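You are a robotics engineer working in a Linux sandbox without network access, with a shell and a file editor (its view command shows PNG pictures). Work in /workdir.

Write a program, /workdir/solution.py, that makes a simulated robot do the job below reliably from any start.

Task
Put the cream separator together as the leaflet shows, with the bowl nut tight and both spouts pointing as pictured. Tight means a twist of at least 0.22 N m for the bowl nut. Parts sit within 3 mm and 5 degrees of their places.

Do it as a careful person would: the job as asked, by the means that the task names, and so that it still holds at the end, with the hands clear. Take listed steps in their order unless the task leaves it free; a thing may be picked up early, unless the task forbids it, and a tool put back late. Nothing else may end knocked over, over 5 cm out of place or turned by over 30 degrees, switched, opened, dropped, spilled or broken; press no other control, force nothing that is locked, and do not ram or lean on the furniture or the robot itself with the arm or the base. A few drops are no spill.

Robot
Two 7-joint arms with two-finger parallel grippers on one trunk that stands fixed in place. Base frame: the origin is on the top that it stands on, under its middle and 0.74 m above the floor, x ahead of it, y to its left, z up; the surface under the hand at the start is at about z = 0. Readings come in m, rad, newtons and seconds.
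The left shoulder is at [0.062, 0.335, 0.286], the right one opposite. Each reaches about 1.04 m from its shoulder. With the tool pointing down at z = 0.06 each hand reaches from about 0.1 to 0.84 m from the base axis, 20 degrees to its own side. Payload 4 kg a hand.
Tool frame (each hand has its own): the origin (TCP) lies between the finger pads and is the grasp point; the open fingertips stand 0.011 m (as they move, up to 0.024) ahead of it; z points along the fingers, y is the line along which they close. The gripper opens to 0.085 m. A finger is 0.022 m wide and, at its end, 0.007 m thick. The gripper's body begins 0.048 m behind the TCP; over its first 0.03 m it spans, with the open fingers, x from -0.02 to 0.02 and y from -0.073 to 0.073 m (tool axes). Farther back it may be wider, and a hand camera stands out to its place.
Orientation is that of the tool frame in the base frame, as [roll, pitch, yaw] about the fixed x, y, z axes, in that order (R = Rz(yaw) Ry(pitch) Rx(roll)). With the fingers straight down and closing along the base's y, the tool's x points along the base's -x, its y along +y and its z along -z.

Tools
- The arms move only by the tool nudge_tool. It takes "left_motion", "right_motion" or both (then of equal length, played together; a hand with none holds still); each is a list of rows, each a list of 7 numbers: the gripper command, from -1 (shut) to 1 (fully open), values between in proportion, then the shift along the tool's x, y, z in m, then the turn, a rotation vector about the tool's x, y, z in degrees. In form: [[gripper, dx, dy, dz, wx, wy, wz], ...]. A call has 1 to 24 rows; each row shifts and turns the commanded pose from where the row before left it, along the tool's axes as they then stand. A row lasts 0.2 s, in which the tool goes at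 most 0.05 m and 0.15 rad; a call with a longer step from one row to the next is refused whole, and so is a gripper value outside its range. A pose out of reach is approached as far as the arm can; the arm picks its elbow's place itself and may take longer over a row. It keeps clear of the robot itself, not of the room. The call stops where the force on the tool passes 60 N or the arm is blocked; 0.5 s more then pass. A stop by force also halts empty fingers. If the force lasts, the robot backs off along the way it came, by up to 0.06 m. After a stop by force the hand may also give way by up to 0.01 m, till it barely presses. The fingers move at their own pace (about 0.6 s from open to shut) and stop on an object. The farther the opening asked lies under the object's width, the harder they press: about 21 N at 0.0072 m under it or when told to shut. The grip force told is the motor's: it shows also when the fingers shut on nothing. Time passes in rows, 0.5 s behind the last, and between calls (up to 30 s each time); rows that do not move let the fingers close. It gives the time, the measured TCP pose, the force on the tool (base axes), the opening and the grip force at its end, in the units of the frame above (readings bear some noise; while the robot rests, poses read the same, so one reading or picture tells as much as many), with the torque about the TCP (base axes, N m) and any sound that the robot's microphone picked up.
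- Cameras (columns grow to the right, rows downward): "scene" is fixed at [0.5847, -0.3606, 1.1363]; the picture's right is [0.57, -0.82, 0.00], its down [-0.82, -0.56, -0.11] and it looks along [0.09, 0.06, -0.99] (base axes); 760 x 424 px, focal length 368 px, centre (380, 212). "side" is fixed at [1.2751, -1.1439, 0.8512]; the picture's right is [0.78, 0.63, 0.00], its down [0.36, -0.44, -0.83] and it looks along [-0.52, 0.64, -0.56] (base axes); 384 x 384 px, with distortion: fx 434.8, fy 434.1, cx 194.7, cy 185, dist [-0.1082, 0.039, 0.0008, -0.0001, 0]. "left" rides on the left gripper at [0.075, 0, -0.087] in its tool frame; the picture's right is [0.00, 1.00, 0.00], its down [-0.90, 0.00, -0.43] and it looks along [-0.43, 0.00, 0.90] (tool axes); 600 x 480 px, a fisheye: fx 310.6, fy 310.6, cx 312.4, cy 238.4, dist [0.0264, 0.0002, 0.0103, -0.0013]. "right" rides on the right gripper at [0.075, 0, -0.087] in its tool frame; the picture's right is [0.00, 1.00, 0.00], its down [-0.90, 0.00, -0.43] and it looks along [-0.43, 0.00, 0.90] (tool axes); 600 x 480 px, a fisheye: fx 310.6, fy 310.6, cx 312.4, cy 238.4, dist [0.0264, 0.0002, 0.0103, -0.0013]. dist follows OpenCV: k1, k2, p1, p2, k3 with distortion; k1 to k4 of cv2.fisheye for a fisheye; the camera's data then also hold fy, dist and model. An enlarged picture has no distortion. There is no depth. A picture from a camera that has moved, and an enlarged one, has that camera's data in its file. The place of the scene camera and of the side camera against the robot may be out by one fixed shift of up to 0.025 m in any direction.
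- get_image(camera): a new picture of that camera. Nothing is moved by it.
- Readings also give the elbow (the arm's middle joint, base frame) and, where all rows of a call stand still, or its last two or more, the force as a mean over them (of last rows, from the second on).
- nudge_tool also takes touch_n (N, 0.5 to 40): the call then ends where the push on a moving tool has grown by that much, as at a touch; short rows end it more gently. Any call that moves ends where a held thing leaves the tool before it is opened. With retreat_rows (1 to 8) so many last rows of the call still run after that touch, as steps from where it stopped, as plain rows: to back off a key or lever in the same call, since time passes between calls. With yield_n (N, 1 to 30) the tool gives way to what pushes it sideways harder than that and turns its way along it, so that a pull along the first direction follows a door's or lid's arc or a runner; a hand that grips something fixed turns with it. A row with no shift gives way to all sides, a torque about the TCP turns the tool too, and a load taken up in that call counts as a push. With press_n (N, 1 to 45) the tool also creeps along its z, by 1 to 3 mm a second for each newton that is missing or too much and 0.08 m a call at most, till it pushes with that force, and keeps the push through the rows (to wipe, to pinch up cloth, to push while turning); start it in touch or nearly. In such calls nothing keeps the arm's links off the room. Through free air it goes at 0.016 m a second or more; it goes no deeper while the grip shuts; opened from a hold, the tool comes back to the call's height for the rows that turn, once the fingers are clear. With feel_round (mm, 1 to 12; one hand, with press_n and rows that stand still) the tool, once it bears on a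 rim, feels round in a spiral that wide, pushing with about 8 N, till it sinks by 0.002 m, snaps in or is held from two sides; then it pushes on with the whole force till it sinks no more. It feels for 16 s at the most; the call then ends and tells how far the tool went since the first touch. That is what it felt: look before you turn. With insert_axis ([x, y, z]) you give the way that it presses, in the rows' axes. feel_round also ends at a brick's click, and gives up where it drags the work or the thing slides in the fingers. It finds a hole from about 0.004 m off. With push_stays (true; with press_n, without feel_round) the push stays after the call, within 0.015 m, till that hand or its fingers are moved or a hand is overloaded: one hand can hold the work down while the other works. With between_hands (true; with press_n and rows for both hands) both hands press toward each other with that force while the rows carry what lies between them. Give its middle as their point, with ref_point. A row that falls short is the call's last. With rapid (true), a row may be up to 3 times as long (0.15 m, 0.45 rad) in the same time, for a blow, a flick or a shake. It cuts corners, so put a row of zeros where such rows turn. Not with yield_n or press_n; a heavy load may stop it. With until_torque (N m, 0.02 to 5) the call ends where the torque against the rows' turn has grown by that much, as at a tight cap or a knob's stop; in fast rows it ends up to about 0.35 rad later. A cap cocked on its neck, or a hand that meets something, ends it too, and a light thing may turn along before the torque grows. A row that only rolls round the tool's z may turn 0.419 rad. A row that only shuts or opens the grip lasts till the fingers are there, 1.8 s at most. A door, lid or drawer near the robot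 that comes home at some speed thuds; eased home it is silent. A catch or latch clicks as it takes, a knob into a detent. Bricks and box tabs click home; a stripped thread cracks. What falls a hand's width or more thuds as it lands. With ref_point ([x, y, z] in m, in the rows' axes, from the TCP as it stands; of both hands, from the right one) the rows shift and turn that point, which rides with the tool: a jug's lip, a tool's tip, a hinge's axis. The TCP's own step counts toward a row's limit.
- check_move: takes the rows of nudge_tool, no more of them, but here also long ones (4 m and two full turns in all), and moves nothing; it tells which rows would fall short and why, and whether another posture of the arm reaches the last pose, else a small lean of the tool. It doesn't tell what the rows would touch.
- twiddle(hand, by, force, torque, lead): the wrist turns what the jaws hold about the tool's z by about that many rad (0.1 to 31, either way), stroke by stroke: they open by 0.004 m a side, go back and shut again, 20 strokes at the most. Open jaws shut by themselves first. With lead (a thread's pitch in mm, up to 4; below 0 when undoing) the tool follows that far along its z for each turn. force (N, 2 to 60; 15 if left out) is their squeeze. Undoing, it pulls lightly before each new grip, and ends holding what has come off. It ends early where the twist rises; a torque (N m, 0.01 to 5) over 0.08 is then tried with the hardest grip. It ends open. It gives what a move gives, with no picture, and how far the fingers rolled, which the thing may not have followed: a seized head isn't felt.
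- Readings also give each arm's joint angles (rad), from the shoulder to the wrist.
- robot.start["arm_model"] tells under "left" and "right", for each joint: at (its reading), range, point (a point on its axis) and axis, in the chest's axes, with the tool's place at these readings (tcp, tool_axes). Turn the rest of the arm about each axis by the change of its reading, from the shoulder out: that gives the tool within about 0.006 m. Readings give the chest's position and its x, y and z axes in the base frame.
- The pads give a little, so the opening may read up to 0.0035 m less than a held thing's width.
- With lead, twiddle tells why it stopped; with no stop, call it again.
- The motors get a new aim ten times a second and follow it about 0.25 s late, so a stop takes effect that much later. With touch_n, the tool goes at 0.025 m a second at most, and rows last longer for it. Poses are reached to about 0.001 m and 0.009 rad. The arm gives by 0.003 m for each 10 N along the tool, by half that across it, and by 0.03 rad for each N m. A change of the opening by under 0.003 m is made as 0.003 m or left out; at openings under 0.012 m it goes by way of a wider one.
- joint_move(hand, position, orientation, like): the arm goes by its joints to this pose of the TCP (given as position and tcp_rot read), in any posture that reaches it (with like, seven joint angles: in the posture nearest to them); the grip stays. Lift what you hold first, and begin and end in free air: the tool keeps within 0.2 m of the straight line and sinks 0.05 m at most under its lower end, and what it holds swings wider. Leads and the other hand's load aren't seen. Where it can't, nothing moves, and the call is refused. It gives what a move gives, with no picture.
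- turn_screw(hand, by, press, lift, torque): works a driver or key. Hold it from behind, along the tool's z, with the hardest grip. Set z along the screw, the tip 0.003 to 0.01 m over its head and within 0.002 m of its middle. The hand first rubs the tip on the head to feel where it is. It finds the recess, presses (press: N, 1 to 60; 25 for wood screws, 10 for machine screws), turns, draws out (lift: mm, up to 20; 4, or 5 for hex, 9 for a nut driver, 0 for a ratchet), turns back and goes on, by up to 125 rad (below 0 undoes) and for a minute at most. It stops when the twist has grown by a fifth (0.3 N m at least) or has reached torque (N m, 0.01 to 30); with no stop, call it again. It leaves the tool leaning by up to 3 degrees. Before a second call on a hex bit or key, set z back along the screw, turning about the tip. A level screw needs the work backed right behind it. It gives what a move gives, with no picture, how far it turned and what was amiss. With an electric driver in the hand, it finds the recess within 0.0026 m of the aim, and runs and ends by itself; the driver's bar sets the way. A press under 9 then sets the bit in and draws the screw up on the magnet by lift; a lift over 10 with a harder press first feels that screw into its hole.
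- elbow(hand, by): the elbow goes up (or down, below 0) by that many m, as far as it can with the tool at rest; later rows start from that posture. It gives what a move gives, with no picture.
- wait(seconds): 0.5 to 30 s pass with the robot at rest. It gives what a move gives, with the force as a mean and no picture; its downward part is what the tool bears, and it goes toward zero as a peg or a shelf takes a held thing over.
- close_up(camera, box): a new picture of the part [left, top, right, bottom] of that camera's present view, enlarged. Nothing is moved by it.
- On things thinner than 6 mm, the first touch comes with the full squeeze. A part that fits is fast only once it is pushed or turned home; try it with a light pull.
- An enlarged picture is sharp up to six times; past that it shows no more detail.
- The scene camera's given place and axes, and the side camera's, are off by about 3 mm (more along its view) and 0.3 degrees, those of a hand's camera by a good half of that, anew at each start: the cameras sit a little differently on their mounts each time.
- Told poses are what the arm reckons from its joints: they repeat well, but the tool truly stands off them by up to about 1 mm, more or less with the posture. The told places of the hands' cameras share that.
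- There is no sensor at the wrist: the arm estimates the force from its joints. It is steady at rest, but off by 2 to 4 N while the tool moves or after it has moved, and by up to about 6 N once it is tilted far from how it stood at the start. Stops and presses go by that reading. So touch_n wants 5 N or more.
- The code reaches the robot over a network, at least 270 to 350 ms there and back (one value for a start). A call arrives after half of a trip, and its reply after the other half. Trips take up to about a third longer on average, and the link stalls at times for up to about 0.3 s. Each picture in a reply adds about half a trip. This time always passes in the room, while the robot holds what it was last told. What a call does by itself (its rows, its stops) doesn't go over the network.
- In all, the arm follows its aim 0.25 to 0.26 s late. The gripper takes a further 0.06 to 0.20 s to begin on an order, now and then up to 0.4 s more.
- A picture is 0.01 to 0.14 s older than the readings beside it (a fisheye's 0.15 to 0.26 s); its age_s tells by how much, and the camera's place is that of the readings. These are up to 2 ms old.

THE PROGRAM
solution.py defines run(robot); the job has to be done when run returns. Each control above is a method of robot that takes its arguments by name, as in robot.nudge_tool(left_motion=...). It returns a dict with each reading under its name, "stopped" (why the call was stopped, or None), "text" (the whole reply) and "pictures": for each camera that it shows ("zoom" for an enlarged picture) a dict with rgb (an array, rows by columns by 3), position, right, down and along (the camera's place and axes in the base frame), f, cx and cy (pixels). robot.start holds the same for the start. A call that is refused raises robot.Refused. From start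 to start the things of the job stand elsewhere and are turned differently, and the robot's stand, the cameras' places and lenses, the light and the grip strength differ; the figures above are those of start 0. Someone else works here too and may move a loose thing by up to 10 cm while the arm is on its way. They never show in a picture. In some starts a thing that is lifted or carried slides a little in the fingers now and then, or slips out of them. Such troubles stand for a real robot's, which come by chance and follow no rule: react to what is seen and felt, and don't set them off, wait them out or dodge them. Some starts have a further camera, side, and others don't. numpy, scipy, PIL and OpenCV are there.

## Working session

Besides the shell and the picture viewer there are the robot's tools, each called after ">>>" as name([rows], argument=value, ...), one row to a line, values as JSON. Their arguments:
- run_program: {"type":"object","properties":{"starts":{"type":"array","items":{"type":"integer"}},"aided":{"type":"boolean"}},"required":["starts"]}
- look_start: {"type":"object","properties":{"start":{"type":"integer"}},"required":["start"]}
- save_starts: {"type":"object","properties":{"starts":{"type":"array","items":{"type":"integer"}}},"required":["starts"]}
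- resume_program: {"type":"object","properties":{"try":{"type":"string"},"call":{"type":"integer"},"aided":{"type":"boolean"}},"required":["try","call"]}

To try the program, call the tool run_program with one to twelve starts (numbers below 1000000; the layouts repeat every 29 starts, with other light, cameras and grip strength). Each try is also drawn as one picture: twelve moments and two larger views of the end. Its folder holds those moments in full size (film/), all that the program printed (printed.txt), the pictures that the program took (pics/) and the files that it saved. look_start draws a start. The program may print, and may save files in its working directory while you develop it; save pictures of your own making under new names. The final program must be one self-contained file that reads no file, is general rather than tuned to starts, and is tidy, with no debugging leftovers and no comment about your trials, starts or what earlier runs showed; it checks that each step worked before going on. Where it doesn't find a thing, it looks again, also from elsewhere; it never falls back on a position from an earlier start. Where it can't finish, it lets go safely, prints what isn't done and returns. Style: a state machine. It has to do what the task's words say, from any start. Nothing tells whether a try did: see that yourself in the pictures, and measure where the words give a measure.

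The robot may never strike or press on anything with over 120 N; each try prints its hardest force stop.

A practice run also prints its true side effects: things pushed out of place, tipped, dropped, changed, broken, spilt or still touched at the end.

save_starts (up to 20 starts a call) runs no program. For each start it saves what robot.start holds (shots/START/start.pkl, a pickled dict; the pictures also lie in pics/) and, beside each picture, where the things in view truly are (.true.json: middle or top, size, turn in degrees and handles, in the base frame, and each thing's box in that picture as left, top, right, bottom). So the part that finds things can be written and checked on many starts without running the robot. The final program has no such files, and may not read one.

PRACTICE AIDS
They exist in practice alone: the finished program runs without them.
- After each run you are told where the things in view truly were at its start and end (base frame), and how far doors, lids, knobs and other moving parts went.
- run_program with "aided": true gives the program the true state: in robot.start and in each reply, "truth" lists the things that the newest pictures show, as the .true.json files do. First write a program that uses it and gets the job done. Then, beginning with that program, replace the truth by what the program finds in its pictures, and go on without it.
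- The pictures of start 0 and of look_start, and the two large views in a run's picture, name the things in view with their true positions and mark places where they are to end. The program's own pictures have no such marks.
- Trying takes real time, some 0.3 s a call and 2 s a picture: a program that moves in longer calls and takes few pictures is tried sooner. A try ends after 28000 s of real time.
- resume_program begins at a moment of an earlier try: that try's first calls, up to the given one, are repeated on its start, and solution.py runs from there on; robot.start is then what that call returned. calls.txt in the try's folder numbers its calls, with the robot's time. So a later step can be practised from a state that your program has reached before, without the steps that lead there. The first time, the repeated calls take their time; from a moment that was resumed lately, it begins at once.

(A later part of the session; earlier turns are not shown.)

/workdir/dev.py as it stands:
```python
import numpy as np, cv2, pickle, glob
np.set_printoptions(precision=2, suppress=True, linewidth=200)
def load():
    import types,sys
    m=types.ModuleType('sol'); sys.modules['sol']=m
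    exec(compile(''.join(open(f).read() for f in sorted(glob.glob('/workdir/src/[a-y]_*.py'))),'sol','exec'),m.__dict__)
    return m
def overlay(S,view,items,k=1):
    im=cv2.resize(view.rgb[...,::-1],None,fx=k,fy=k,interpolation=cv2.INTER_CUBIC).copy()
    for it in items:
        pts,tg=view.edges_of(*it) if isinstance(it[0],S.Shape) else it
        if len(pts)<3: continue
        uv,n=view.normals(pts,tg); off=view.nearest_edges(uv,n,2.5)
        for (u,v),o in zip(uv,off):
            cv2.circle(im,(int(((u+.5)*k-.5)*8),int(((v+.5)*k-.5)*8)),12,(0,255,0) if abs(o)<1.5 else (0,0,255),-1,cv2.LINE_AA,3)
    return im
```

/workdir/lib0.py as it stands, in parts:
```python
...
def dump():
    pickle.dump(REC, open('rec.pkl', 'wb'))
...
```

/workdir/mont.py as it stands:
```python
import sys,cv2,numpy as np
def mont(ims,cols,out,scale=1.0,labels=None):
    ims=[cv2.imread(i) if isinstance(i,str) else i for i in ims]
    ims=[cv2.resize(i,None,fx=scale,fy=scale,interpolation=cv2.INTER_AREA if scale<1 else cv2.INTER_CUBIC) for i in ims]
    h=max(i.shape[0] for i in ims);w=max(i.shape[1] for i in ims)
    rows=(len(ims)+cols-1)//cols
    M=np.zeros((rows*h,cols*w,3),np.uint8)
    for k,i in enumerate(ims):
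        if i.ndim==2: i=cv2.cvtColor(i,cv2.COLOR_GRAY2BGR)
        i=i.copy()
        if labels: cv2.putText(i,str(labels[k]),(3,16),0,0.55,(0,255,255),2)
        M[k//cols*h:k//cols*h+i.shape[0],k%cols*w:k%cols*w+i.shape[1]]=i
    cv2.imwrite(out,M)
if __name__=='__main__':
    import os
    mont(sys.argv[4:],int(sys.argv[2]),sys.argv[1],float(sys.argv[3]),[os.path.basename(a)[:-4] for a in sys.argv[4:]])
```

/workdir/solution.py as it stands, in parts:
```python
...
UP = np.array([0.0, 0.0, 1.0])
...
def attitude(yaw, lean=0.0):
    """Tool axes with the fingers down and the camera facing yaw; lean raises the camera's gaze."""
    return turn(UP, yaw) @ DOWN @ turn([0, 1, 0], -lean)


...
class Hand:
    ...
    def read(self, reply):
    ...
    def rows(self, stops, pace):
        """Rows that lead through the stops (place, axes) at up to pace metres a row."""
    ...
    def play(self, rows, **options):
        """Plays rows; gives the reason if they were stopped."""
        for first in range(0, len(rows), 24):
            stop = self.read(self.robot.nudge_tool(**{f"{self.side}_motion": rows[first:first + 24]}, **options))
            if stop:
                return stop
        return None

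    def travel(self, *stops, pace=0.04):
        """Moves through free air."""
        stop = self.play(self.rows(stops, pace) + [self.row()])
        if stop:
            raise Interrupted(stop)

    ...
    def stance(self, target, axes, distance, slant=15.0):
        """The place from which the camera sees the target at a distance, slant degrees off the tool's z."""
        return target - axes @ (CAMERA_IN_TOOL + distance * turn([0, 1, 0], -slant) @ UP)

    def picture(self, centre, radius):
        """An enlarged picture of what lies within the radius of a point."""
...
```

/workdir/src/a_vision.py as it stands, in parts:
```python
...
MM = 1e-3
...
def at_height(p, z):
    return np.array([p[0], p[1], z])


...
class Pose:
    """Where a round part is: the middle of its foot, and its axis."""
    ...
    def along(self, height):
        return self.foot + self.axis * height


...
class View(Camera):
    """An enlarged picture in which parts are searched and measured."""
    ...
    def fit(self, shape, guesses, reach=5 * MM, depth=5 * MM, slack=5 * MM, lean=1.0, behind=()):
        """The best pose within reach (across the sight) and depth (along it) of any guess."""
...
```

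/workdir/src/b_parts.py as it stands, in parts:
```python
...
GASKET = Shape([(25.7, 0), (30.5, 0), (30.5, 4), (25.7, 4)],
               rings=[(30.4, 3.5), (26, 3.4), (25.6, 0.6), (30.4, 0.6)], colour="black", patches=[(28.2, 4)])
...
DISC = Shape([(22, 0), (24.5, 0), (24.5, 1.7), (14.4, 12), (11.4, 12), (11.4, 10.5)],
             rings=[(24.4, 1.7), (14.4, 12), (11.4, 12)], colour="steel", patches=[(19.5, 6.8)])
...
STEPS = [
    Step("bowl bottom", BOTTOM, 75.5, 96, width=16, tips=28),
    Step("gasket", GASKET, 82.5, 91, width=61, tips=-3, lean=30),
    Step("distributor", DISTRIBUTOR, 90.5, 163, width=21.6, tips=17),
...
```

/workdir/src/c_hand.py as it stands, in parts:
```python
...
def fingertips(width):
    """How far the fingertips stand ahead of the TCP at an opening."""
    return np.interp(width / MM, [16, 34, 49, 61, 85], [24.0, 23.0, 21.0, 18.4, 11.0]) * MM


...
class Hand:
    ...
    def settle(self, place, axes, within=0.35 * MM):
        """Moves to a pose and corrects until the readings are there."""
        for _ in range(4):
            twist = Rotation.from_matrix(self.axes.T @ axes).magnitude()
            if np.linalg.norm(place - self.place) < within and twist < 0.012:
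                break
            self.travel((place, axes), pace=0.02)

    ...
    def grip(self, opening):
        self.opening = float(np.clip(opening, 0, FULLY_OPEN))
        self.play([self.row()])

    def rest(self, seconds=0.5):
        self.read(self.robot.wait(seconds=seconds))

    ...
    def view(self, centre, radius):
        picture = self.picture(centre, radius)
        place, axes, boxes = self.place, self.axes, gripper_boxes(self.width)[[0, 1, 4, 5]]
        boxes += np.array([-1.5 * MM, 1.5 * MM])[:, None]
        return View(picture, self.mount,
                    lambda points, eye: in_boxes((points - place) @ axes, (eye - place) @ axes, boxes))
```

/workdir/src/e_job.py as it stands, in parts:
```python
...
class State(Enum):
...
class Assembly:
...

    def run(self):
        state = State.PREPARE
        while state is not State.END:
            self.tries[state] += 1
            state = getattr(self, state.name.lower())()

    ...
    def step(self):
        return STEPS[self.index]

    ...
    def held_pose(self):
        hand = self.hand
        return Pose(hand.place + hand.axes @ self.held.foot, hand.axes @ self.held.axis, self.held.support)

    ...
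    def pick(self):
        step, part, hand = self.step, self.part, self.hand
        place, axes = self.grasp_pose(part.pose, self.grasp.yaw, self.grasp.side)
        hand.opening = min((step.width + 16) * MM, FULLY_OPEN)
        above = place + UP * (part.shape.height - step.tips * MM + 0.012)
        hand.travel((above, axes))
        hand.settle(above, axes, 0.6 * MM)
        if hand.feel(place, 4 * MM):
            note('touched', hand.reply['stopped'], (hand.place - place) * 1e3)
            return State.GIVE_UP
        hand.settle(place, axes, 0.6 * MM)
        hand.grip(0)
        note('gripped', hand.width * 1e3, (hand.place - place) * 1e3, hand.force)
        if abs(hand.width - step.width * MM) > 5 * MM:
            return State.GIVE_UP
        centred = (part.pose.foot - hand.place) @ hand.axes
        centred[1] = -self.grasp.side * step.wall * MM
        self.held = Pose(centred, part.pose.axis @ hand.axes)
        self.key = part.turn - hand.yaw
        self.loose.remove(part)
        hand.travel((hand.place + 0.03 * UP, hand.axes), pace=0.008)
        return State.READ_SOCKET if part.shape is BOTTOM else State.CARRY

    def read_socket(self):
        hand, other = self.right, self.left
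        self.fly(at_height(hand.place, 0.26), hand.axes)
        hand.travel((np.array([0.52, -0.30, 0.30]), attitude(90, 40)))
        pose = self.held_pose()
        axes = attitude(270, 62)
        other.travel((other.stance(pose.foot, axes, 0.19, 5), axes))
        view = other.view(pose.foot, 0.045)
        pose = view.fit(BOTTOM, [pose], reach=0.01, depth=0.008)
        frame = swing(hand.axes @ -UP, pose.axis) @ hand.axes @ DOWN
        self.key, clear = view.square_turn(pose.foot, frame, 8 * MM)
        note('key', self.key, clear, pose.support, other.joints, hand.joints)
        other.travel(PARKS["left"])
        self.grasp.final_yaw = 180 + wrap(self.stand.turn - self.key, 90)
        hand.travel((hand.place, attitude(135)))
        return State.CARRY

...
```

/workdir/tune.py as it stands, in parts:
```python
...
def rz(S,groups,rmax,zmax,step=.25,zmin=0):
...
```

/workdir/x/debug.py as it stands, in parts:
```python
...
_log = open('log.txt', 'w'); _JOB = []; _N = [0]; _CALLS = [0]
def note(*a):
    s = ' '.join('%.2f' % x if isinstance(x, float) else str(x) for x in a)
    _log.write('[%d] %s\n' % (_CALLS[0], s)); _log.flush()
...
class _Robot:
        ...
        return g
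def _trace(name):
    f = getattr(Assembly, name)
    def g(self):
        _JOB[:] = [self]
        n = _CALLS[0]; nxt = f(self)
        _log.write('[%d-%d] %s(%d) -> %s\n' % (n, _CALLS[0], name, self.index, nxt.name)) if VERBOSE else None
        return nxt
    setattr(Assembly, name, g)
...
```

View /workdir/v/a.png

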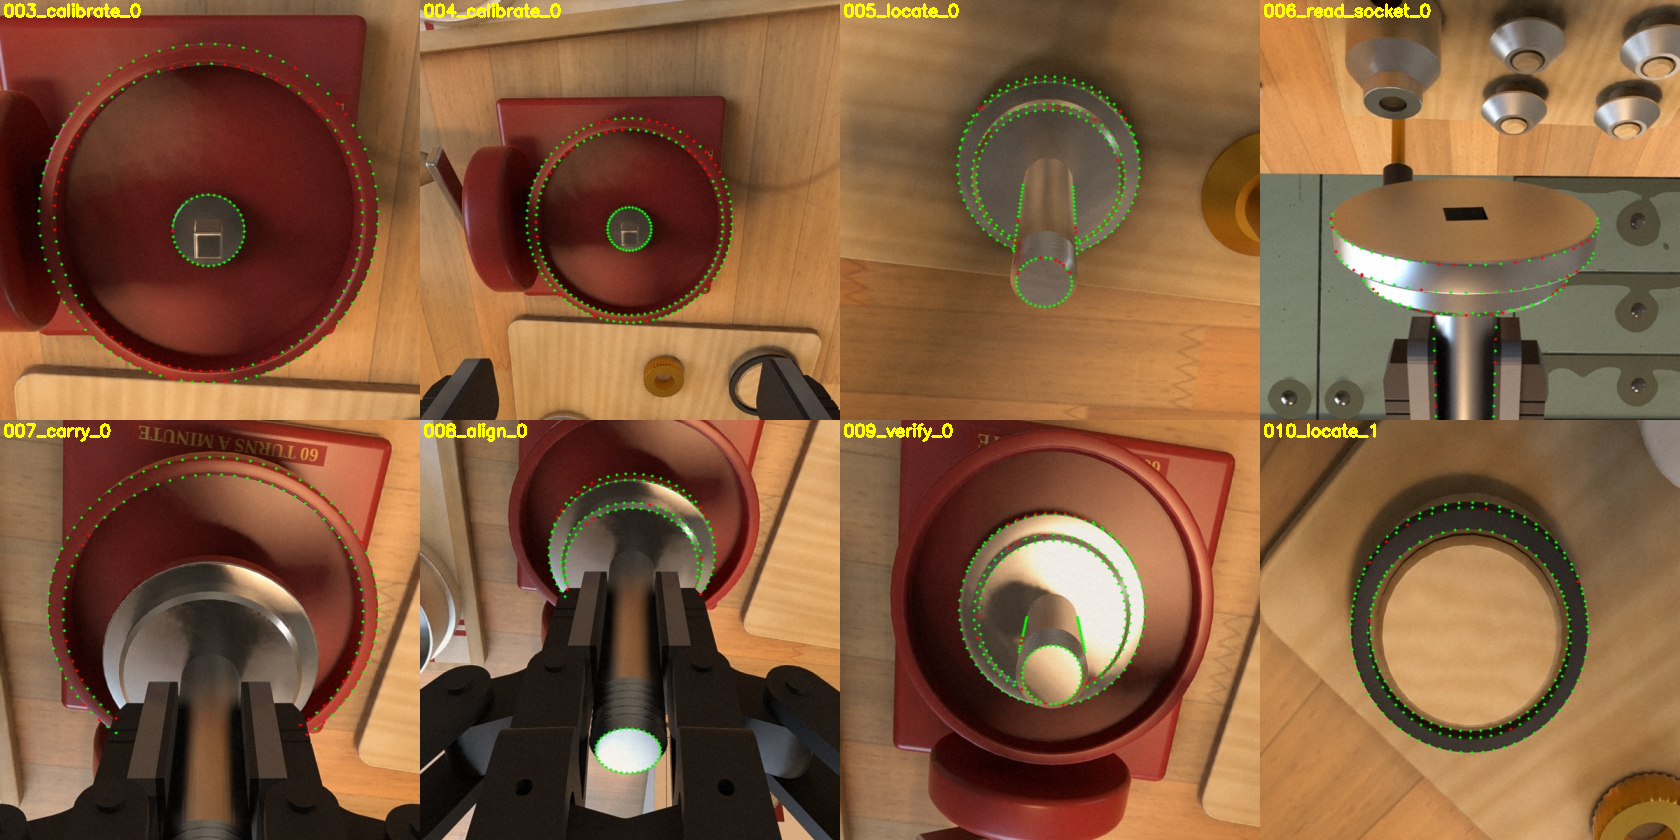

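View /workdir/runs/014_start1/film.png

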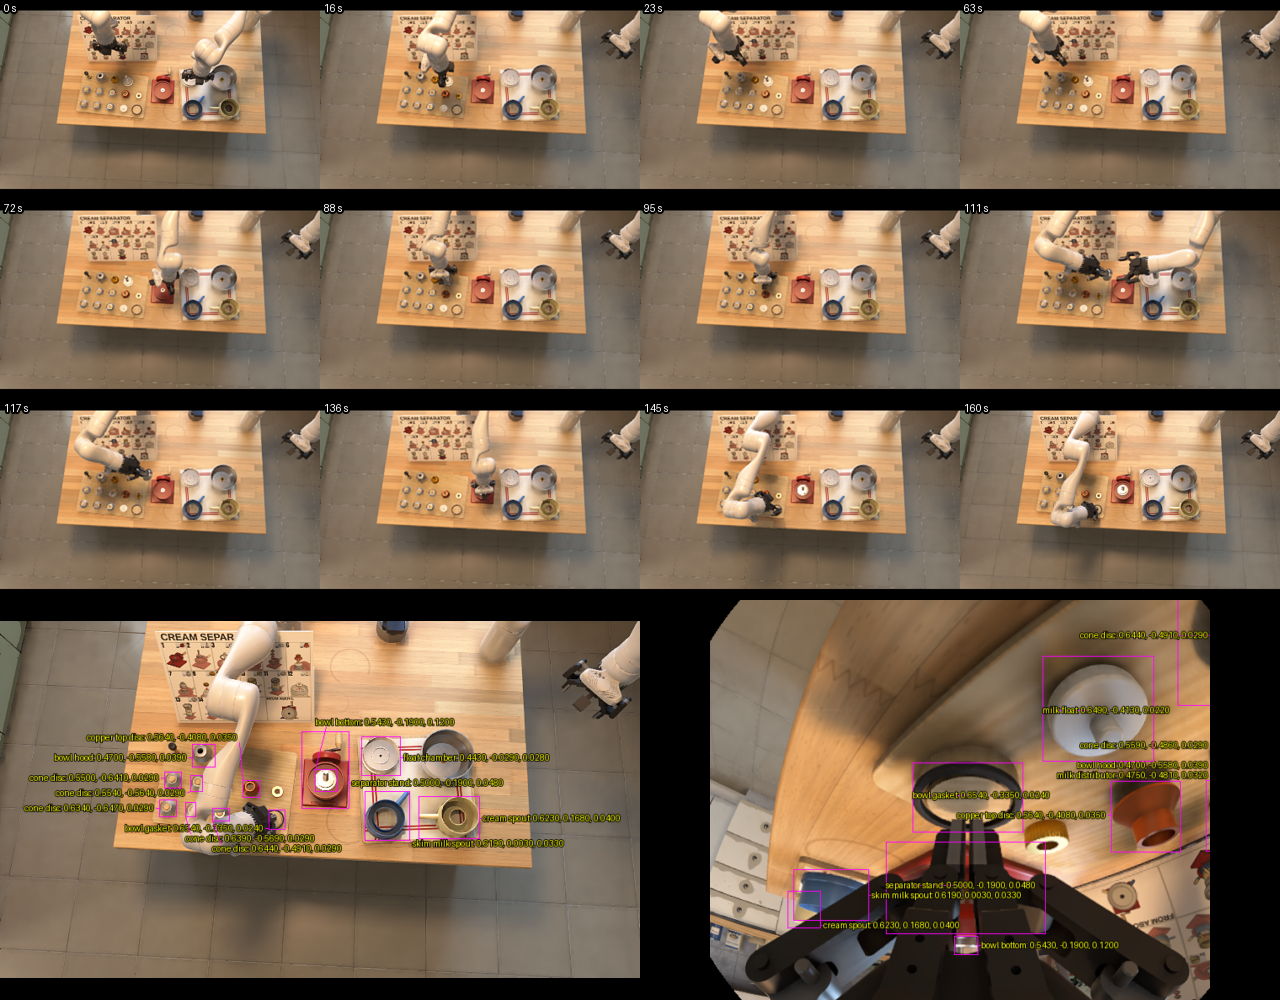

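```bash
cd /workdir && cat > t9.py <<'EOF'
from tune import *; from mont import mont
S=load()
R,xy=pickle.load(open('geo3.pkl','rb'))
vs=[S.View(r['adj'],np.zeros(6)) for r in R if r['label']=='gasket']
m=rz(S,[(vs,S.Pose(np.array([*xy['gasket'],-.0006])),())],45,40)
mont([v.rgb[...,::-1] for v in vs]+[cv2.resize(m,None,fx=3.3,fy=3.3)],3,'v/a.png',.8)
EOF
python3 t9.py; sed -n 57,70p runs/014_start1/calls.txt
```

```text
[(30.2, 25.8, 0.66), (22.2, 25.0, 0.55), (25.8, 22.2, 0.52), (23.8, 23.5, 0.49), (25.8, 25.8, 0.48), (28.0, 16.5, 0.23), (23.2, 30.5, 0.22), (23.8, 34.8, 0.2), (25.5, 32.2, 0.2), (26.5, 31.0, 0.19), (30.5, 13.0, 0.19), (30.2, 15.2, 0.18), (28.2, 11.0, 0.18), (20.8, 32.8, 0.17)]
57 141.7 s close_up
58 145.2 s nudge_tool
59 145.6 s close_up
60 147.9 s nudge_tool
61 149.1 s nudge_tool
62 151.0 s nudge_tool
63 152.2 s nudge_tool
64 153.4 s nudge_tool
65 154.7 s nudge_tool
66 155.9 s nudge_tool
67 157.8 s nudge_tool
68 159.4 s nudge_tool
```

View /workdir/v/a.png

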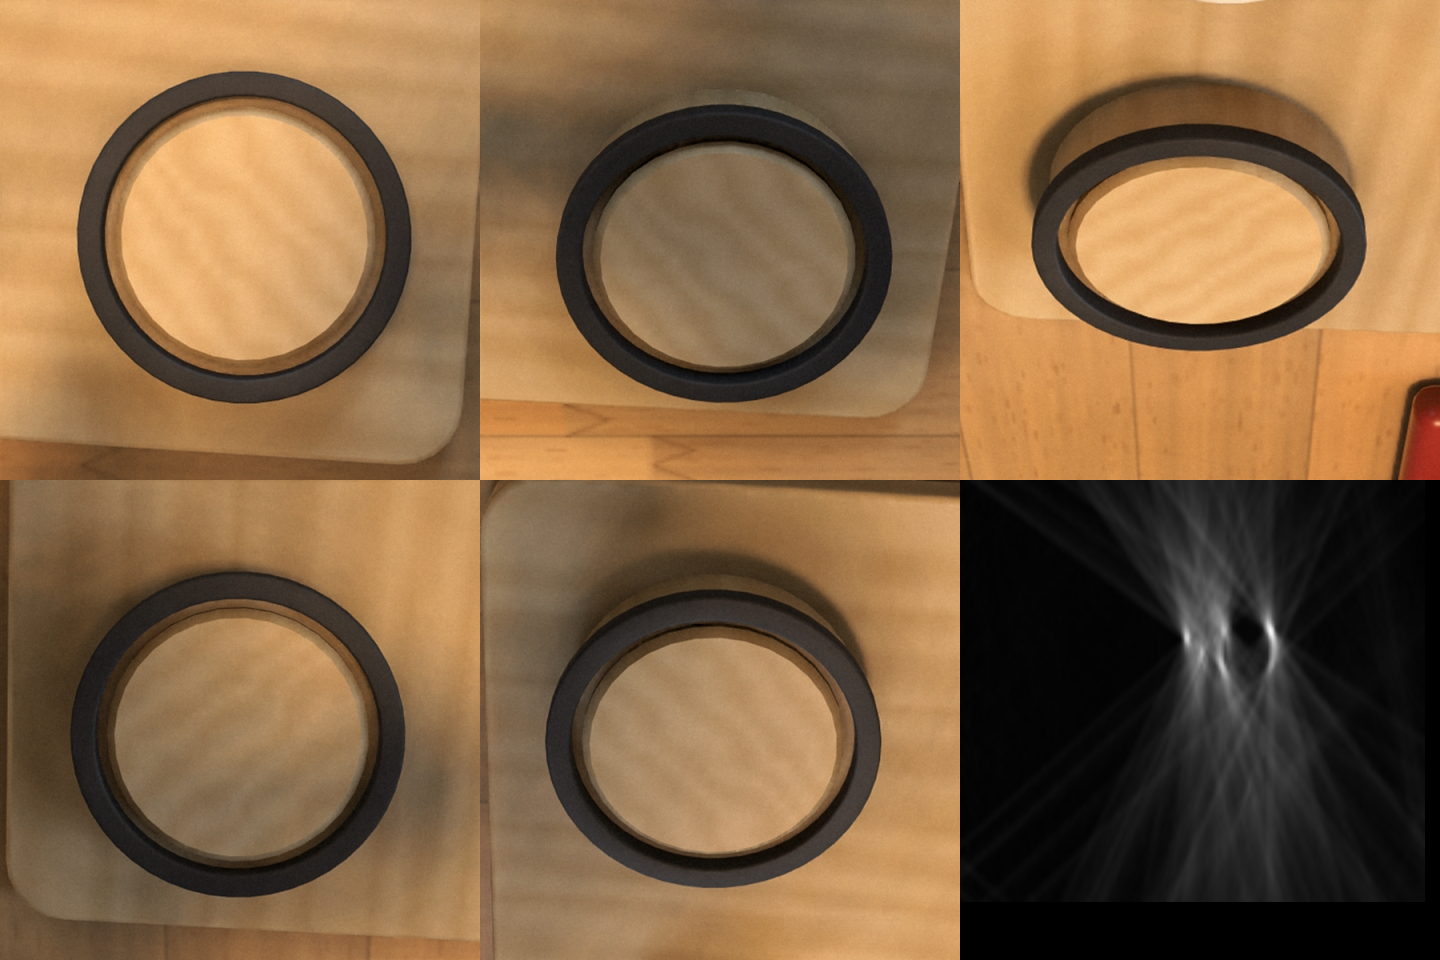

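```bash
cd /workdir && python3 - <<'EOF'
s=open('x/debug.py').read()
s=s[:s.index('def _trace')]+'''import io, base64, zlib
class _P(pickle.Pickler):
    def persistent_id(s, o):
        if isinstance(o, _Robot): return 'ROBOT'
        if isinstance(o, (Shape, type)):
            for n, v in globals().items():
                if v is o and (isinstance(o, Shape) or o.__module__ == __name__): return n
        if isinstance(o, np.ndarray) and o.ndim == 3 and o.dtype == np.uint8: return 'IMG%d,%d' % o.shape[:2]
class _U(pickle.Unpickler):
    def persistent_load(s, n):
        if n.startswith('IMG'): return np.zeros((*map(int, n[3:].split(',')), 3), np.uint8)
        return s.robot if n == 'ROBOT' else globals()[n]
def _trace(name):
    f = getattr(Assembly, name)
    def g(self):
        _JOB[:] = [self]
        n = _CALLS[0]
        os.makedirs('snap', exist_ok=True)
        b = io.BytesIO(); _P(b).dump((self, name, n)); open('snap/%d_%s_%d' % (n, name, self.index), 'wb').write(zlib.compress(b.getvalue()))
        nxt = f(self)
        if VERBOSE: _log.write('[%d-%d] %s(%d) -> %s\\n' % (n, _CALLS[0], name, self.index, nxt.name))
        return nxt
    setattr(Assembly, name, g)
VERBOSE = True
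for _s in State:
    if _s is not State.END: _trace(_s.name.lower())
SNAP = None
def resumed(robot):
    u = _U(io.BytesIO(zlib.decompress(base64.b64decode(SNAP)))); u.robot = _Robot(robot)
    old, name, _CALLS[0] = u.load(); _JOB[:] = [old]
    return old, State[name.upper()]
def run(robot):
    if SNAP is None: return Assembly(_Robot(robot)).run()
    job, state = resumed(robot)
    job.run(state)
'''
open('x/debug.py','w').write(s)
s=open('src/e_job.py').read()
s=s.replace('''    def run(self):
        state = State.PREPARE
''','''    def run(self, state=State.PREPARE):
''')
open('src/e_job.py','w').write(s)
s=open('src/b_parts.py').read()
s=s.replace("tips=-3, lean=30","tips=-4, lean=-30").replace("BOTTOM, 75.5, 96","BOTTOM, 76.3, 96")
open('src/b_parts.py','w').write(s)
EOF
cat > build.py <<'EOF'
import sys,glob,base64
src=''.join(open(f).read() for f in sorted(glob.glob('/workdir/src/[a-y]_*.py')))
for f in sys.argv[1:]:
    if '/snap/' in f: src+='\nSNAP = %r\n'%base64.b64encode(open(f,'rb').read())
    else: src+='\n\n'+open(f).read()
compile(src,'solution.py','exec')
open('/workdir/solution.py','w').write(src)
print(len(src.splitlines()),'lines')
EOF
python3 - <<'EOF'
s=open('/workdir/src/e_job.py').read()
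s=s.replace('''        hand.travel((np.array([0.52, -0.30, 0.30]), attitude(90, 40)))
        pose = self.held_pose()
        axes = attitude(270, 62)
        other.travel((other.stance(pose.foot, axes, 0.19, 5), axes))''','''        hand.travel((np.array([0.52, -0.30, 0.30]), attitude(90, 60)))
        pose = self.held_pose()
        axes = attitude(270, 70)
        other.travel((other.stance(pose.foot, axes, 0.20, 15), axes))''')
s=s.replace('''        hand.travel((hand.place + 0.03 * UP, hand.axes), pace=0.008)
''','''        for _ in range(6 if step.shape is GASKET else 0):
            stop = hand.play(hand.rows([(hand.place + 0.004 * UP, hand.axes)], 0.004)); note('lift', hand.place * 1e3, hand.width * 1e3, hand.force, stop)
            hand.picture(part.pose.foot, 0.05)
        hand.travel((hand.place + 0.03 * UP, hand.axes), pace=0.008)
''')
open('/workdir/src/e_job.py','w').write(s)
EOF
python3 build.py x/debug.py
```

```text
1203 lines
```

>>> run_program(starts=[1])

```text
start 1: the program ran to its end; ended at 177 s after 82 calls; force stops 0; side effects: separator ring is still touched; picture: runs/015_start1/film.png
truly, at the start (base frame, m): separator stand middle [0.5, -0.19, 0.048], turned 90.0 degrees; bowl bottom middle [0.48, -0.402, 0.054], turned 86.0 degrees; bowl gasket middle [0.654, -0.335, 0.024], turned 86.0 degrees; milk distributor middle [0.475, -0.48, 0.032], turned 86.0 degrees; cone disc middle [0.555, -0.563, 0.029], turned 86.0 degrees; cone disc middle [0.55, -0.641, 0.029], turned 86.0 degrees; cone disc middle [0.56, -0.485, 0.029], turned 86.0 degrees; cone disc middle [0.635, -0.646, 0.029], turned 86.0 degrees; cone disc middle [0.64, -0.568, 0.029], turned 86.0 degrees; cone disc middle [0.645, -0.491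, 0.029], turned 86.0 degrees; copper top disc middle [0.565, -0.407, 0.035], turned 86.0 degrees; bowl hood middle [0.47, -0.558, 0.039], turned 86.0 degrees; skim milk spout middle [0.619, 0.003, 0.033], turned 143.0 degrees; cream spout middle [0.623, 0.168, 0.04], turned -90.0 degrees; float chamber middle [0.443, -0.029, 0.028], turned 95.0 degrees; milk float middle [0.649, -0.413, 0.022], turned 86.0 degrees
truly, at the end (base frame, m): separator stand middle [0.5, -0.19, 0.048], turned 90.0 degrees; bowl bottom middle [0.544, -0.189, 0.12], turned 90.0 degrees; bowl gasket middle [0.551, -0.191, 0.193], turned 156.0 degrees; milk distributor middle [0.478, -0.481, 0.032], turned 86.0 degrees; cone disc middle [0.557, -0.564, 0.029], turned 86.0 degrees; cone disc middle [0.551, -0.642, 0.029], turned 86.0 degrees; cone disc middle [0.563, -0.486, 0.029], turned 86.0 degrees; cone disc middle [0.636, -0.648, 0.029], turned 86.0 degrees; cone disc middle [0.642, -0.57, 0.029], turned 86.0 degrees; cone disc middle [0.647, -0.493, 0.029], turned 86.0 degrees; copper top disc middle [0.568, -0.409, 0.035], turned 86.0 degrees; bowl hood middle [0.472, -0.558, 0.039], turned 86.0 degrees; skim milk spout middle [0.619, 0.003, 0.033], turned 143.0 degrees; cream spout middle [0.623, 0.168, 0.04], turned -90.0 degrees; float chamber middle [0.443, -0.029, 0.028], turned 95.0 degrees; milk float middle [0.653, -0.415, 0.022], turned 85.0 degrees
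Not done: gasket, distributor, cone disc 1, cone disc 2, cone disc 3, cone disc 4, cone disc 5, cone disc 6, top disc, hood, bowl nut, skim milk spout, cream spout, float chamber, float, tank, plug
```

```bash
cd /workdir && tail -n 32 runs/015_start1/log.txt | cut -c1-250; python3 mont.py v/a.png 4 0.7 $(ls runs/015_start1/ov/*.jpg | sed -n '7p;11,13p') $(ls runs/015_start1/pics/*zoom*.png | tail -n 8 | sed -n '1,3p;6p')
```

```text
[33] located bowl bottom right 184 0 184 [-0.33  1.83  0.64] [ 478.96 -400.87   10.58] 0.19 0.79
[31-33] locate(0) -> PICK
[36] gripped 15.70 [-0.35 -0.16  0.62] [ 1.6 -2.1  0.6]
[33-37] pick(0) -> READ_SOCKET
[41] key -7.47 0.88 0.69 [ 0.54  0.65  0.2   1.57 -1.58  1.14 -1.03] [-0.26  0.66  0.38  1.5  -1.01  1.79 -0.74]
[37-43] read_socket(0) -> CARRY
[45] guide [0.39 0.05 0.14] 0.74
[43-45] carry(0) -> ALIGN
[47] held [ 0.5  -0.94  1.08] 0.47 0.77 15.70
[45-51] align(0) -> INSERT
[52]    STOP nudge_tool stopped in row 22 (right hand): the force on the tool changed by as much as was asked; the commanded pose now lies on the row's line, as far along as the tool got
[52] inserted True [ 0.43  0.39 -0.5 ] [-0.4 -2.4 -3.7] [0.22 0.05 0.08]
[51-52] insert(0) -> RELEASE
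[52-54] release(0) -> VERIFY
[56] verify bowl bottom [0.35 0.06 0.28] 0.25 0.76 0.00
[54-56] verify(1) -> CHOOSE
[56-56] choose(1) -> LOCATE
[58] located gasket right 158 0 158 [-0.36  1.35 -0.25] [ 653.15 -333.16   21.9 ] 0.38 0.88
[56-58] locate(1) -> PICK
[65] gripped 60.80 [-0.14 -0.08  0.46] [-0.6 -2.2  3.9]
[66] lift [ 645.  -329.5   40.3] 54.10 [-2.2 -2.1  3.4] None
[68] lift [ 646.8 -328.6   50.7] 3.50 [-8.5 -0.4 19.3] None
[70] lift [ 647.  -329.3   50.6] 3.50 [-2.1 -1.2  8.5] None
[72] lift [ 645.7 -329.    50.8] 3.50 [-0.9 -0.7  3.6] None
[74] lift [ 643.9 -329.8   53.8] 3.50 [ 0.5 -0.4  3.3] None
[76] lift [ 644.4 -329.7   57.4] 3.50 [ 0.6 -1.5  1.8] None
[58-78] pick(1) -> CARRY
[80] guide [-0.15 -0.58 -0.07] 0.66
[78-80] carry(1) -> ALIGN
[82] held [4.78 0.17 0.63] 1.85 0.36 3.50
[80-82] align(1) -> GIVE_UP
[82-82] give_up(1) -> END
```

View /workdir/v/a.png

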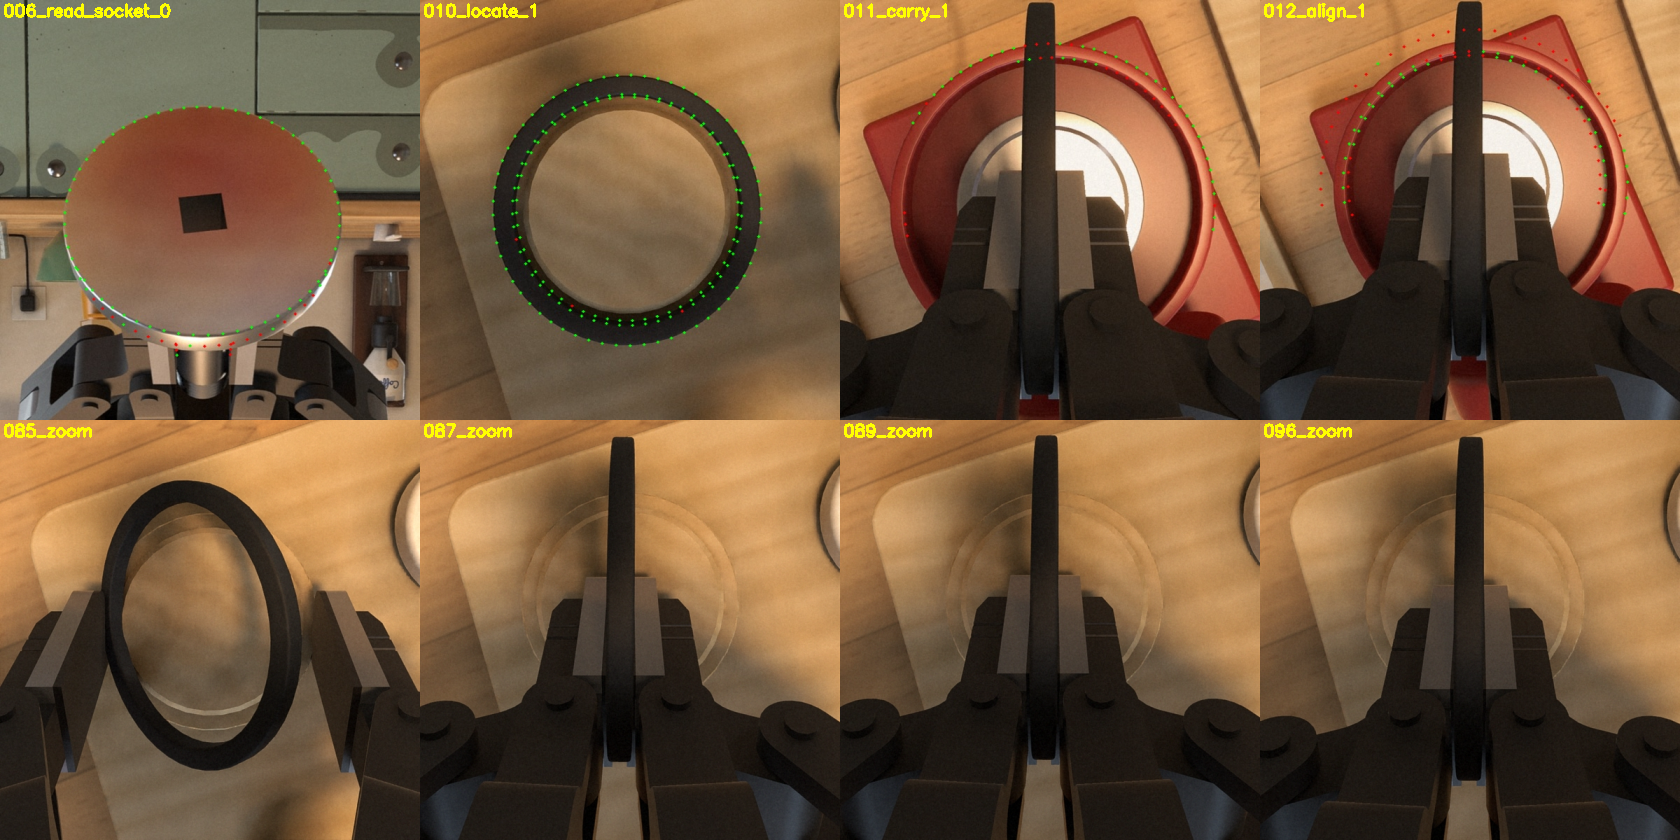

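```bash
cd /workdir && ls runs/015_start1/snap | sort -n | tr '\n' ' '; cat > x/e2.py <<'EOF'
def trial(job, shape, pose, width, tips, lean, ask, yaw=158, n=4):
    h = job.right; axes = attitude(yaw, lean)
    place = lambda p: p.along(tips * MM) - fingertips(width * MM) * axes[:, 2]
    h.opening = (width + 14) * MM
    h.travel((at_height(h.place, max(h.place[2], 0.085)), h.axes), (at_height(place(pose), 0.085), axes))
    v = h.view(pose.foot, 0.045); pose = v.fit(shape, [pose], reach=0.008, lean=2)
    h.travel((place(pose) + 0.015 * UP, axes)); h.settle(place(pose) + 0.015 * UP, axes); h.settle(place(pose), axes)
    h.grip(ask * MM); out = [h.width * 1e3, h.reply['right_grip_force']]
    low = h.place; held = (pose.foot - h.place) @ h.axes
    stop = h.play(h.rows([(low + 0.006 * UP, axes)], 0.003)); ws = [h.width * 1e3]; tl = []
    for k in range(n):
        if stop or h.width * 1e3 < width - 3: break
        h.rest(3); ws.append(h.width * 1e3)
        if k in (0, n - 1):
            v = h.view(pose.foot, 0.045); p = v.fit(shape, [Pose(h.place + h.axes @ held)], lean=15)
            tl.append((np.degrees(p.axis @ (attitude(yaw)[:, :2])).round(1), ((p.foot - h.place - h.axes @ held) * 1e3).round(1), round(p.support, 2)))
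    note('tips', tips, 'lean', lean, 'ask', ask, np.array(out), np.array(ws), tl, stop)
    h.play(h.rows([(low + 0.001 * UP, axes)], 0.003)); h.grip((width + 14) * MM)
    return pose
def run(robot):
    job, _ = resumed(robot)
    disc = min((p for p in job.loose if p.shape is DISC), key=lambda p: -p.pose.foot[1] + p.pose.foot[0])
    pose = job.part.pose
    for tips, lean, ask in ((-6, 0, 59.5), (-6, 0, 58), (-4, -30, 59.5), (-6, 0, 54)):
        pose = trial(job, GASKET, pose, 61, tips, lean, ask)
    pose = disc.pose
    for tips, lean, ask in ((-4, 0, 47.5), (-4, 0, 45.5), (-4, 0, 0)):
        pose = trial(job, DISC, pose, 49, tips, lean, ask)
EOF
python3 build.py x/debug.py runs/015_start1/snap/58_pick_1 x/e2.py
```

```text
0_prepare_0 3_survey_0 19_calibrate_0 31_choose_0 31_locate_0 33_pick_0 37_read_socket_0 43_carry_0 45_align_0 51_insert_0 52_release_0 54_verify_0 56_choose_1 56_locate_1 58_pick_1 78_carry_1 80_align_1 82_give_up_1 1235 lines
```

>>> resume_program(try="015_start1", call=58)

```text
start 1: the program ran to its end; ended at 355 s after 126 calls; force stops 0; side effects: none; picture: runs/016_start1/film.png
truly, at the start (base frame, m): separator stand middle [0.5, -0.19, 0.048], turned 90.0 degrees; bowl bottom middle [0.48, -0.402, 0.054], turned 86.0 degrees; bowl gasket middle [0.654, -0.335, 0.024], turned 86.0 degrees; milk distributor middle [0.475, -0.48, 0.032], turned 86.0 degrees; cone disc middle [0.555, -0.563, 0.029], turned 86.0 degrees; cone disc middle [0.55, -0.641, 0.029], turned 86.0 degrees; cone disc middle [0.56, -0.485, 0.029], turned 86.0 degrees; cone disc middle [0.635, -0.646, 0.029], turned 86.0 degrees; cone disc middle [0.64, -0.568, 0.029], turned 86.0 degrees; cone disc middle [0.645, -0.491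, 0.029], turned 86.0 degrees; copper top disc middle [0.565, -0.407, 0.035], turned 86.0 degrees; bowl hood middle [0.47, -0.558, 0.039], turned 86.0 degrees; skim milk spout middle [0.619, 0.003, 0.033], turned 143.0 degrees; cream spout middle [0.623, 0.168, 0.04], turned -90.0 degrees; float chamber middle [0.443, -0.029, 0.028], turned 95.0 degrees; milk float middle [0.649, -0.413, 0.022], turned 86.0 degrees
truly, at the end (base frame, m): separator stand middle [0.5, -0.19, 0.048], turned 90.0 degrees; bowl bottom middle [0.543, -0.19, 0.12], turned 89.0 degrees; bowl gasket middle [0.644, -0.329, 0.023], turned 85.0 degrees; milk distributor middle [0.475, -0.48, 0.032], turned 86.0 degrees; cone disc middle [0.555, -0.563, 0.029], turned 86.0 degrees; cone disc middle [0.551, -0.641, 0.029], turned 86.0 degrees; cone disc middle [0.559, -0.484, 0.029], turned 88.0 degrees; cone disc middle [0.635, -0.646, 0.029], turned 86.0 degrees; cone disc middle [0.64, -0.568, 0.029], turned 86.0 degrees; cone disc middle [0.645, -0.49, 0.029], turned 86.0 degrees; copper top disc middle [0.565, -0.407, 0.035], turned 86.0 degrees; bowl hood middle [0.47, -0.558, 0.039], turned 86.0 degrees; skim milk spout middle [0.619, 0.003, 0.033], turned 143.0 degrees; cream spout middle [0.623, 0.168, 0.04], turned -90.0 degrees; float chamber middle [0.443, -0.029, 0.028], turned 95.0 degrees; milk float middle [0.65, -0.412, 0.022], turned 86.0 degrees
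```

```bash
cd /workdir && cat runs/016_start1/log.txt | cut -c1-330; python3 mont.py v/a.png 5 0.55 $(ls runs/016_start1/ov/*.jpg | head -n 15)
```

```text
[74] tips -6 lean 0 ask 59.50 [60.8  4.9] [60.2 60.8 60.8 60.8 60.8] [(array([-0.5, -0.2]), array([-0.2,  0.9, -5.9]), 0.71), (array([-0.4, -0.1]), array([-0.3,  0.9, -5.9]), 0.68)] None
[88]    STOP nudge_tool stopped in row 2 (right hand): the held thing left the tool; the commanded pose is now the measured one
[88] tips -6 lean 0 ask 58 [60.8 12.7] [58.2] [] stopped in row 2 (right hand): the held thing left the tool; the commanded pose is now the measured one
[109] tips -4 lean -30 ask 59.50 [60.8  1.5] [60.8 60.5 60.5 60.5 60.5] [(array([-2.7,  2. ]), array([ 0.1,  0.6, -6.4]), 0.88), (array([-3. ,  1.5]), array([ 0.1,  0.6, -6.4]), 0.83)] None
[123] tips -6 lean 0 ask 54 [60.5 33.9] [56.] [] None
[144] tips -4 lean 0 ask 47.50 [48.6  3.8] [48.6 48.6 48.6 48.6 48.6] [(array([ 0.3, -0.1]), array([ 0.3,  0.1, -0.1]), 0.87), (array([ 0.3, -0.2]), array([ 0.4,  0. , -0. ]), 0.86)] None
[165] tips -4 lean 0 ask 45.50 [48.3 17. ] [48.3 48.3 48.3 48.3 48.3] [(array([0.1, 0.9]), array([-0. ,  0.5, -0.3]), 0.89), (array([0.2, 1. ]), array([-0. ,  0.6, -0.3]), 0.9)] None
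[182] tips -4 lean 0 ask 0 [48.3 43.4] [48.3 48.3 48.3 48.3 48.3] [(array([0.4, 1.3]), array([-0. ,  0.6,  0. ]), 0.88), (array([0.4, 1.2]), array([-0. ,  0.6,  0.1]), 0.92)] None
```

View /workdir/v/a.png

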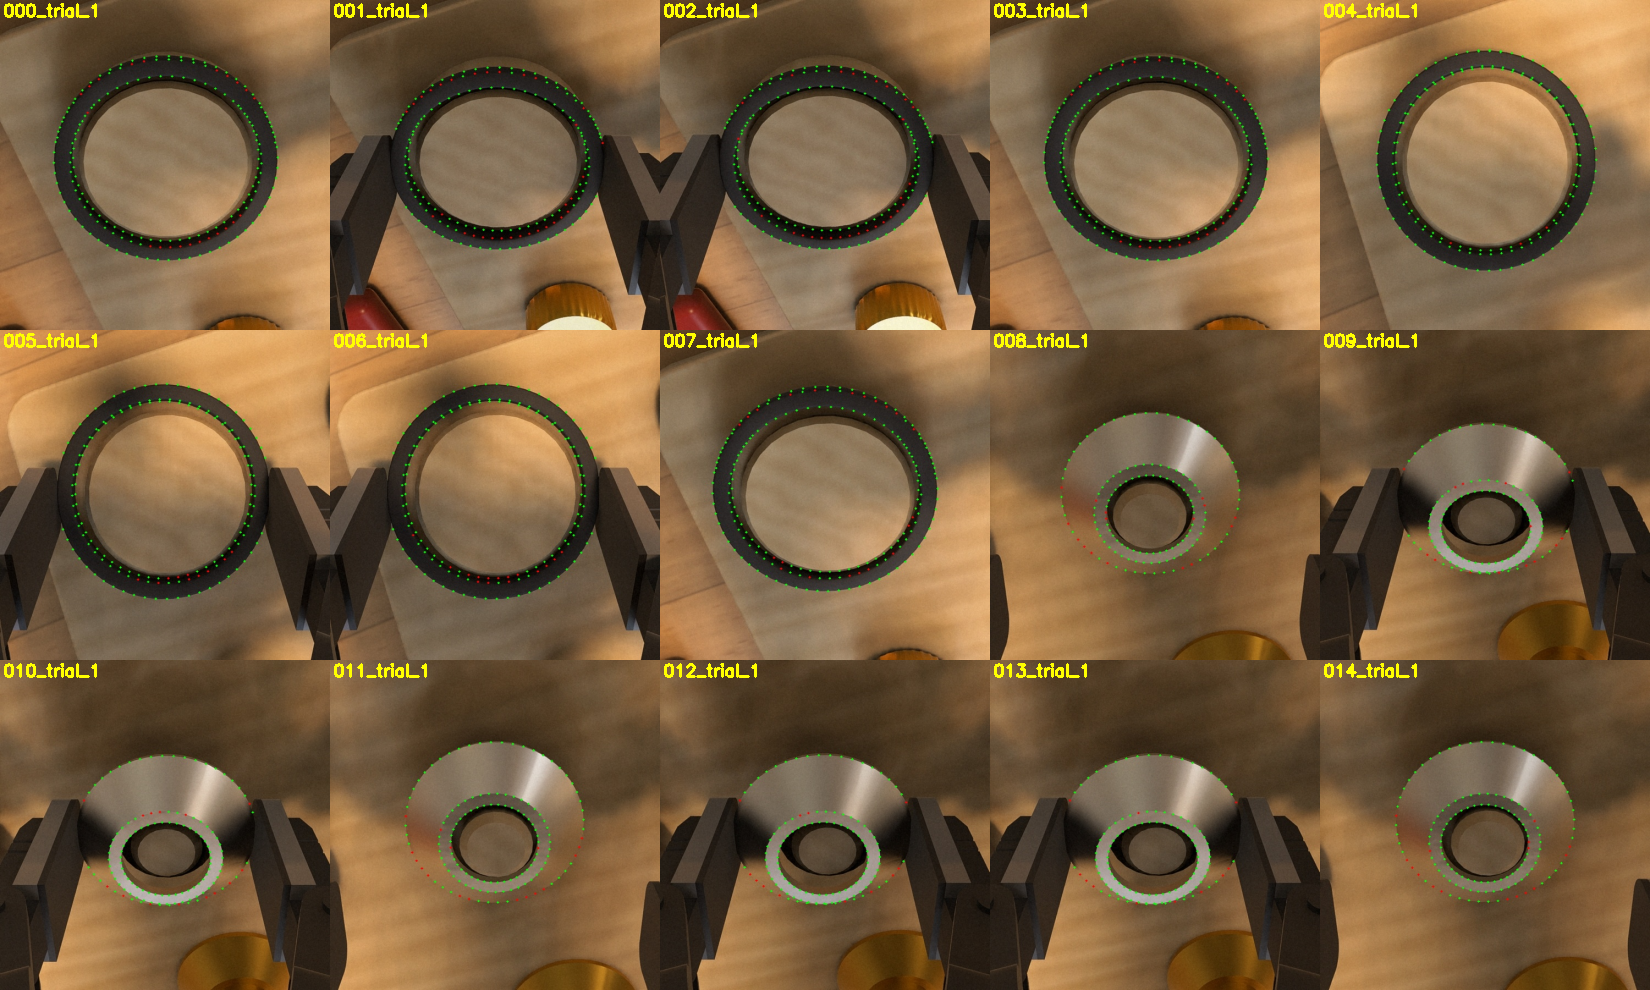

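```bash
cd /workdir && cat > x/e3.py <<'EOF'
def run(robot):
    job, _ = resumed(robot)
    h, l = job.right, job.left; pose = job.part.pose
    axes = attitude(90); width = 61
    place = lambda tips: pose.along(tips * MM) - fingertips(width * MM) * axes[:, 2]
    h.opening = 0.075
    h.travel((at_height(h.place, 0.12), h.axes), (at_height(place(0), 0.12), axes))
    A = attitude(285, 55)
    l.travel((np.array([0.55, 0.1, 0.25]), A), (np.array([0.655, -0.08, 0.2]), A), (np.array([0.655, -0.15, 0.125]), A))
    note(l.place, l.joints)
    shot = lambda s: (l.picture(pose.foot + 0.01 * UP, 0.05), note(s, h.place * 1e3, h.width * 1e3, h.reply['right_grip_force'], h.force))
    for tips, ask in ((-9, 58), (-9, 54)):
        h.travel((place(tips) + 0.02 * UP, axes)); h.settle(place(tips) + 0.02 * UP, axes); h.settle(place(tips), axes)
        shot('open'); h.grip(ask * MM); shot('shut')
        for k in range(4):
            stop = h.play(h.rows([(h.place + 0.0025 * UP, axes)], 0.001)); shot('lift %s' % stop)
        h.play(h.rows([(place(tips) + 0.002 * UP, axes)], 0.003)) if h.width > 0.059 else None
        h.grip(0.075)
EOF
python3 build.py x/debug.py runs/015_start1/snap/58_pick_1 x/e3.py
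```

```text
1225 lines
```

>>> resume_program(try="015_start1", call=58)

```text
start 1: the program ran to its end; ended at 208 s after 45 calls; force stops 0; side effects: none; picture: runs/017_start1/film.png
truly, at the start (base frame, m): separator stand middle [0.5, -0.19, 0.048], turned 90.0 degrees; bowl bottom middle [0.48, -0.402, 0.054], turned 86.0 degrees; bowl gasket middle [0.654, -0.335, 0.024], turned 86.0 degrees; milk distributor middle [0.475, -0.48, 0.032], turned 86.0 degrees; cone disc middle [0.555, -0.563, 0.029], turned 86.0 degrees; cone disc middle [0.55, -0.641, 0.029], turned 86.0 degrees; cone disc middle [0.56, -0.485, 0.029], turned 86.0 degrees; cone disc middle [0.635, -0.646, 0.029], turned 86.0 degrees; cone disc middle [0.64, -0.568, 0.029], turned 86.0 degrees; cone disc middle [0.645, -0.491, 0.029], turned 86.0 degrees; copper top disc middle [0.565, -0.407, 0.035], turned 86.0 degrees; bowl hood middle [0.47, -0.558, 0.039], turned 86.0 degrees; skim milk spout middle [0.619, 0.003, 0.033], turned 143.0 degrees; cream spout middle [0.623, 0.168, 0.04], turned -90.0 degrees; float chamber middle [0.443, -0.029, 0.028], turned 95.0 degrees; milk float middle [0.649, -0.413, 0.022], turned 86.0 degrees
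truly, at the end (base frame, m): separator stand middle [0.5, -0.19, 0.048], turned 90.0 degrees; bowl bottom middle [0.543, -0.19, 0.12], turned 89.0 degrees; bowl gasket middle [0.655, -0.335, 0.024], turned 81.0 degrees; milk distributor middle [0.475, -0.48, 0.032], turned 87.0 degrees; cone disc middle [0.555, -0.563, 0.029], turned 87.0 degrees; cone disc middle [0.55, -0.641, 0.029], turned 87.0 degrees; cone disc middle [0.56, -0.485, 0.029], turned 87.0 degrees; cone disc middle [0.635, -0.646, 0.029], turned 87.0 degrees; cone disc middle [0.64, -0.568, 0.029], turned 87.0 degrees; cone disc middle [0.644, -0.49, 0.029], turned 87.0 degrees; copper top disc middle [0.564, -0.407, 0.035], turned 87.0 degrees; bowl hood middle [0.47, -0.558, 0.039], turned 87.0 degrees; skim milk spout middle [0.619, 0.003, 0.033], turned 143.0 degrees; cream spout middle [0.623, 0.168, 0.04], turned -90.0 degrees; float chamber middle [0.443, -0.029, 0.028], turned 95.0 degrees; milk float middle [0.649, -0.413, 0.022], turned 87.0 degrees
```

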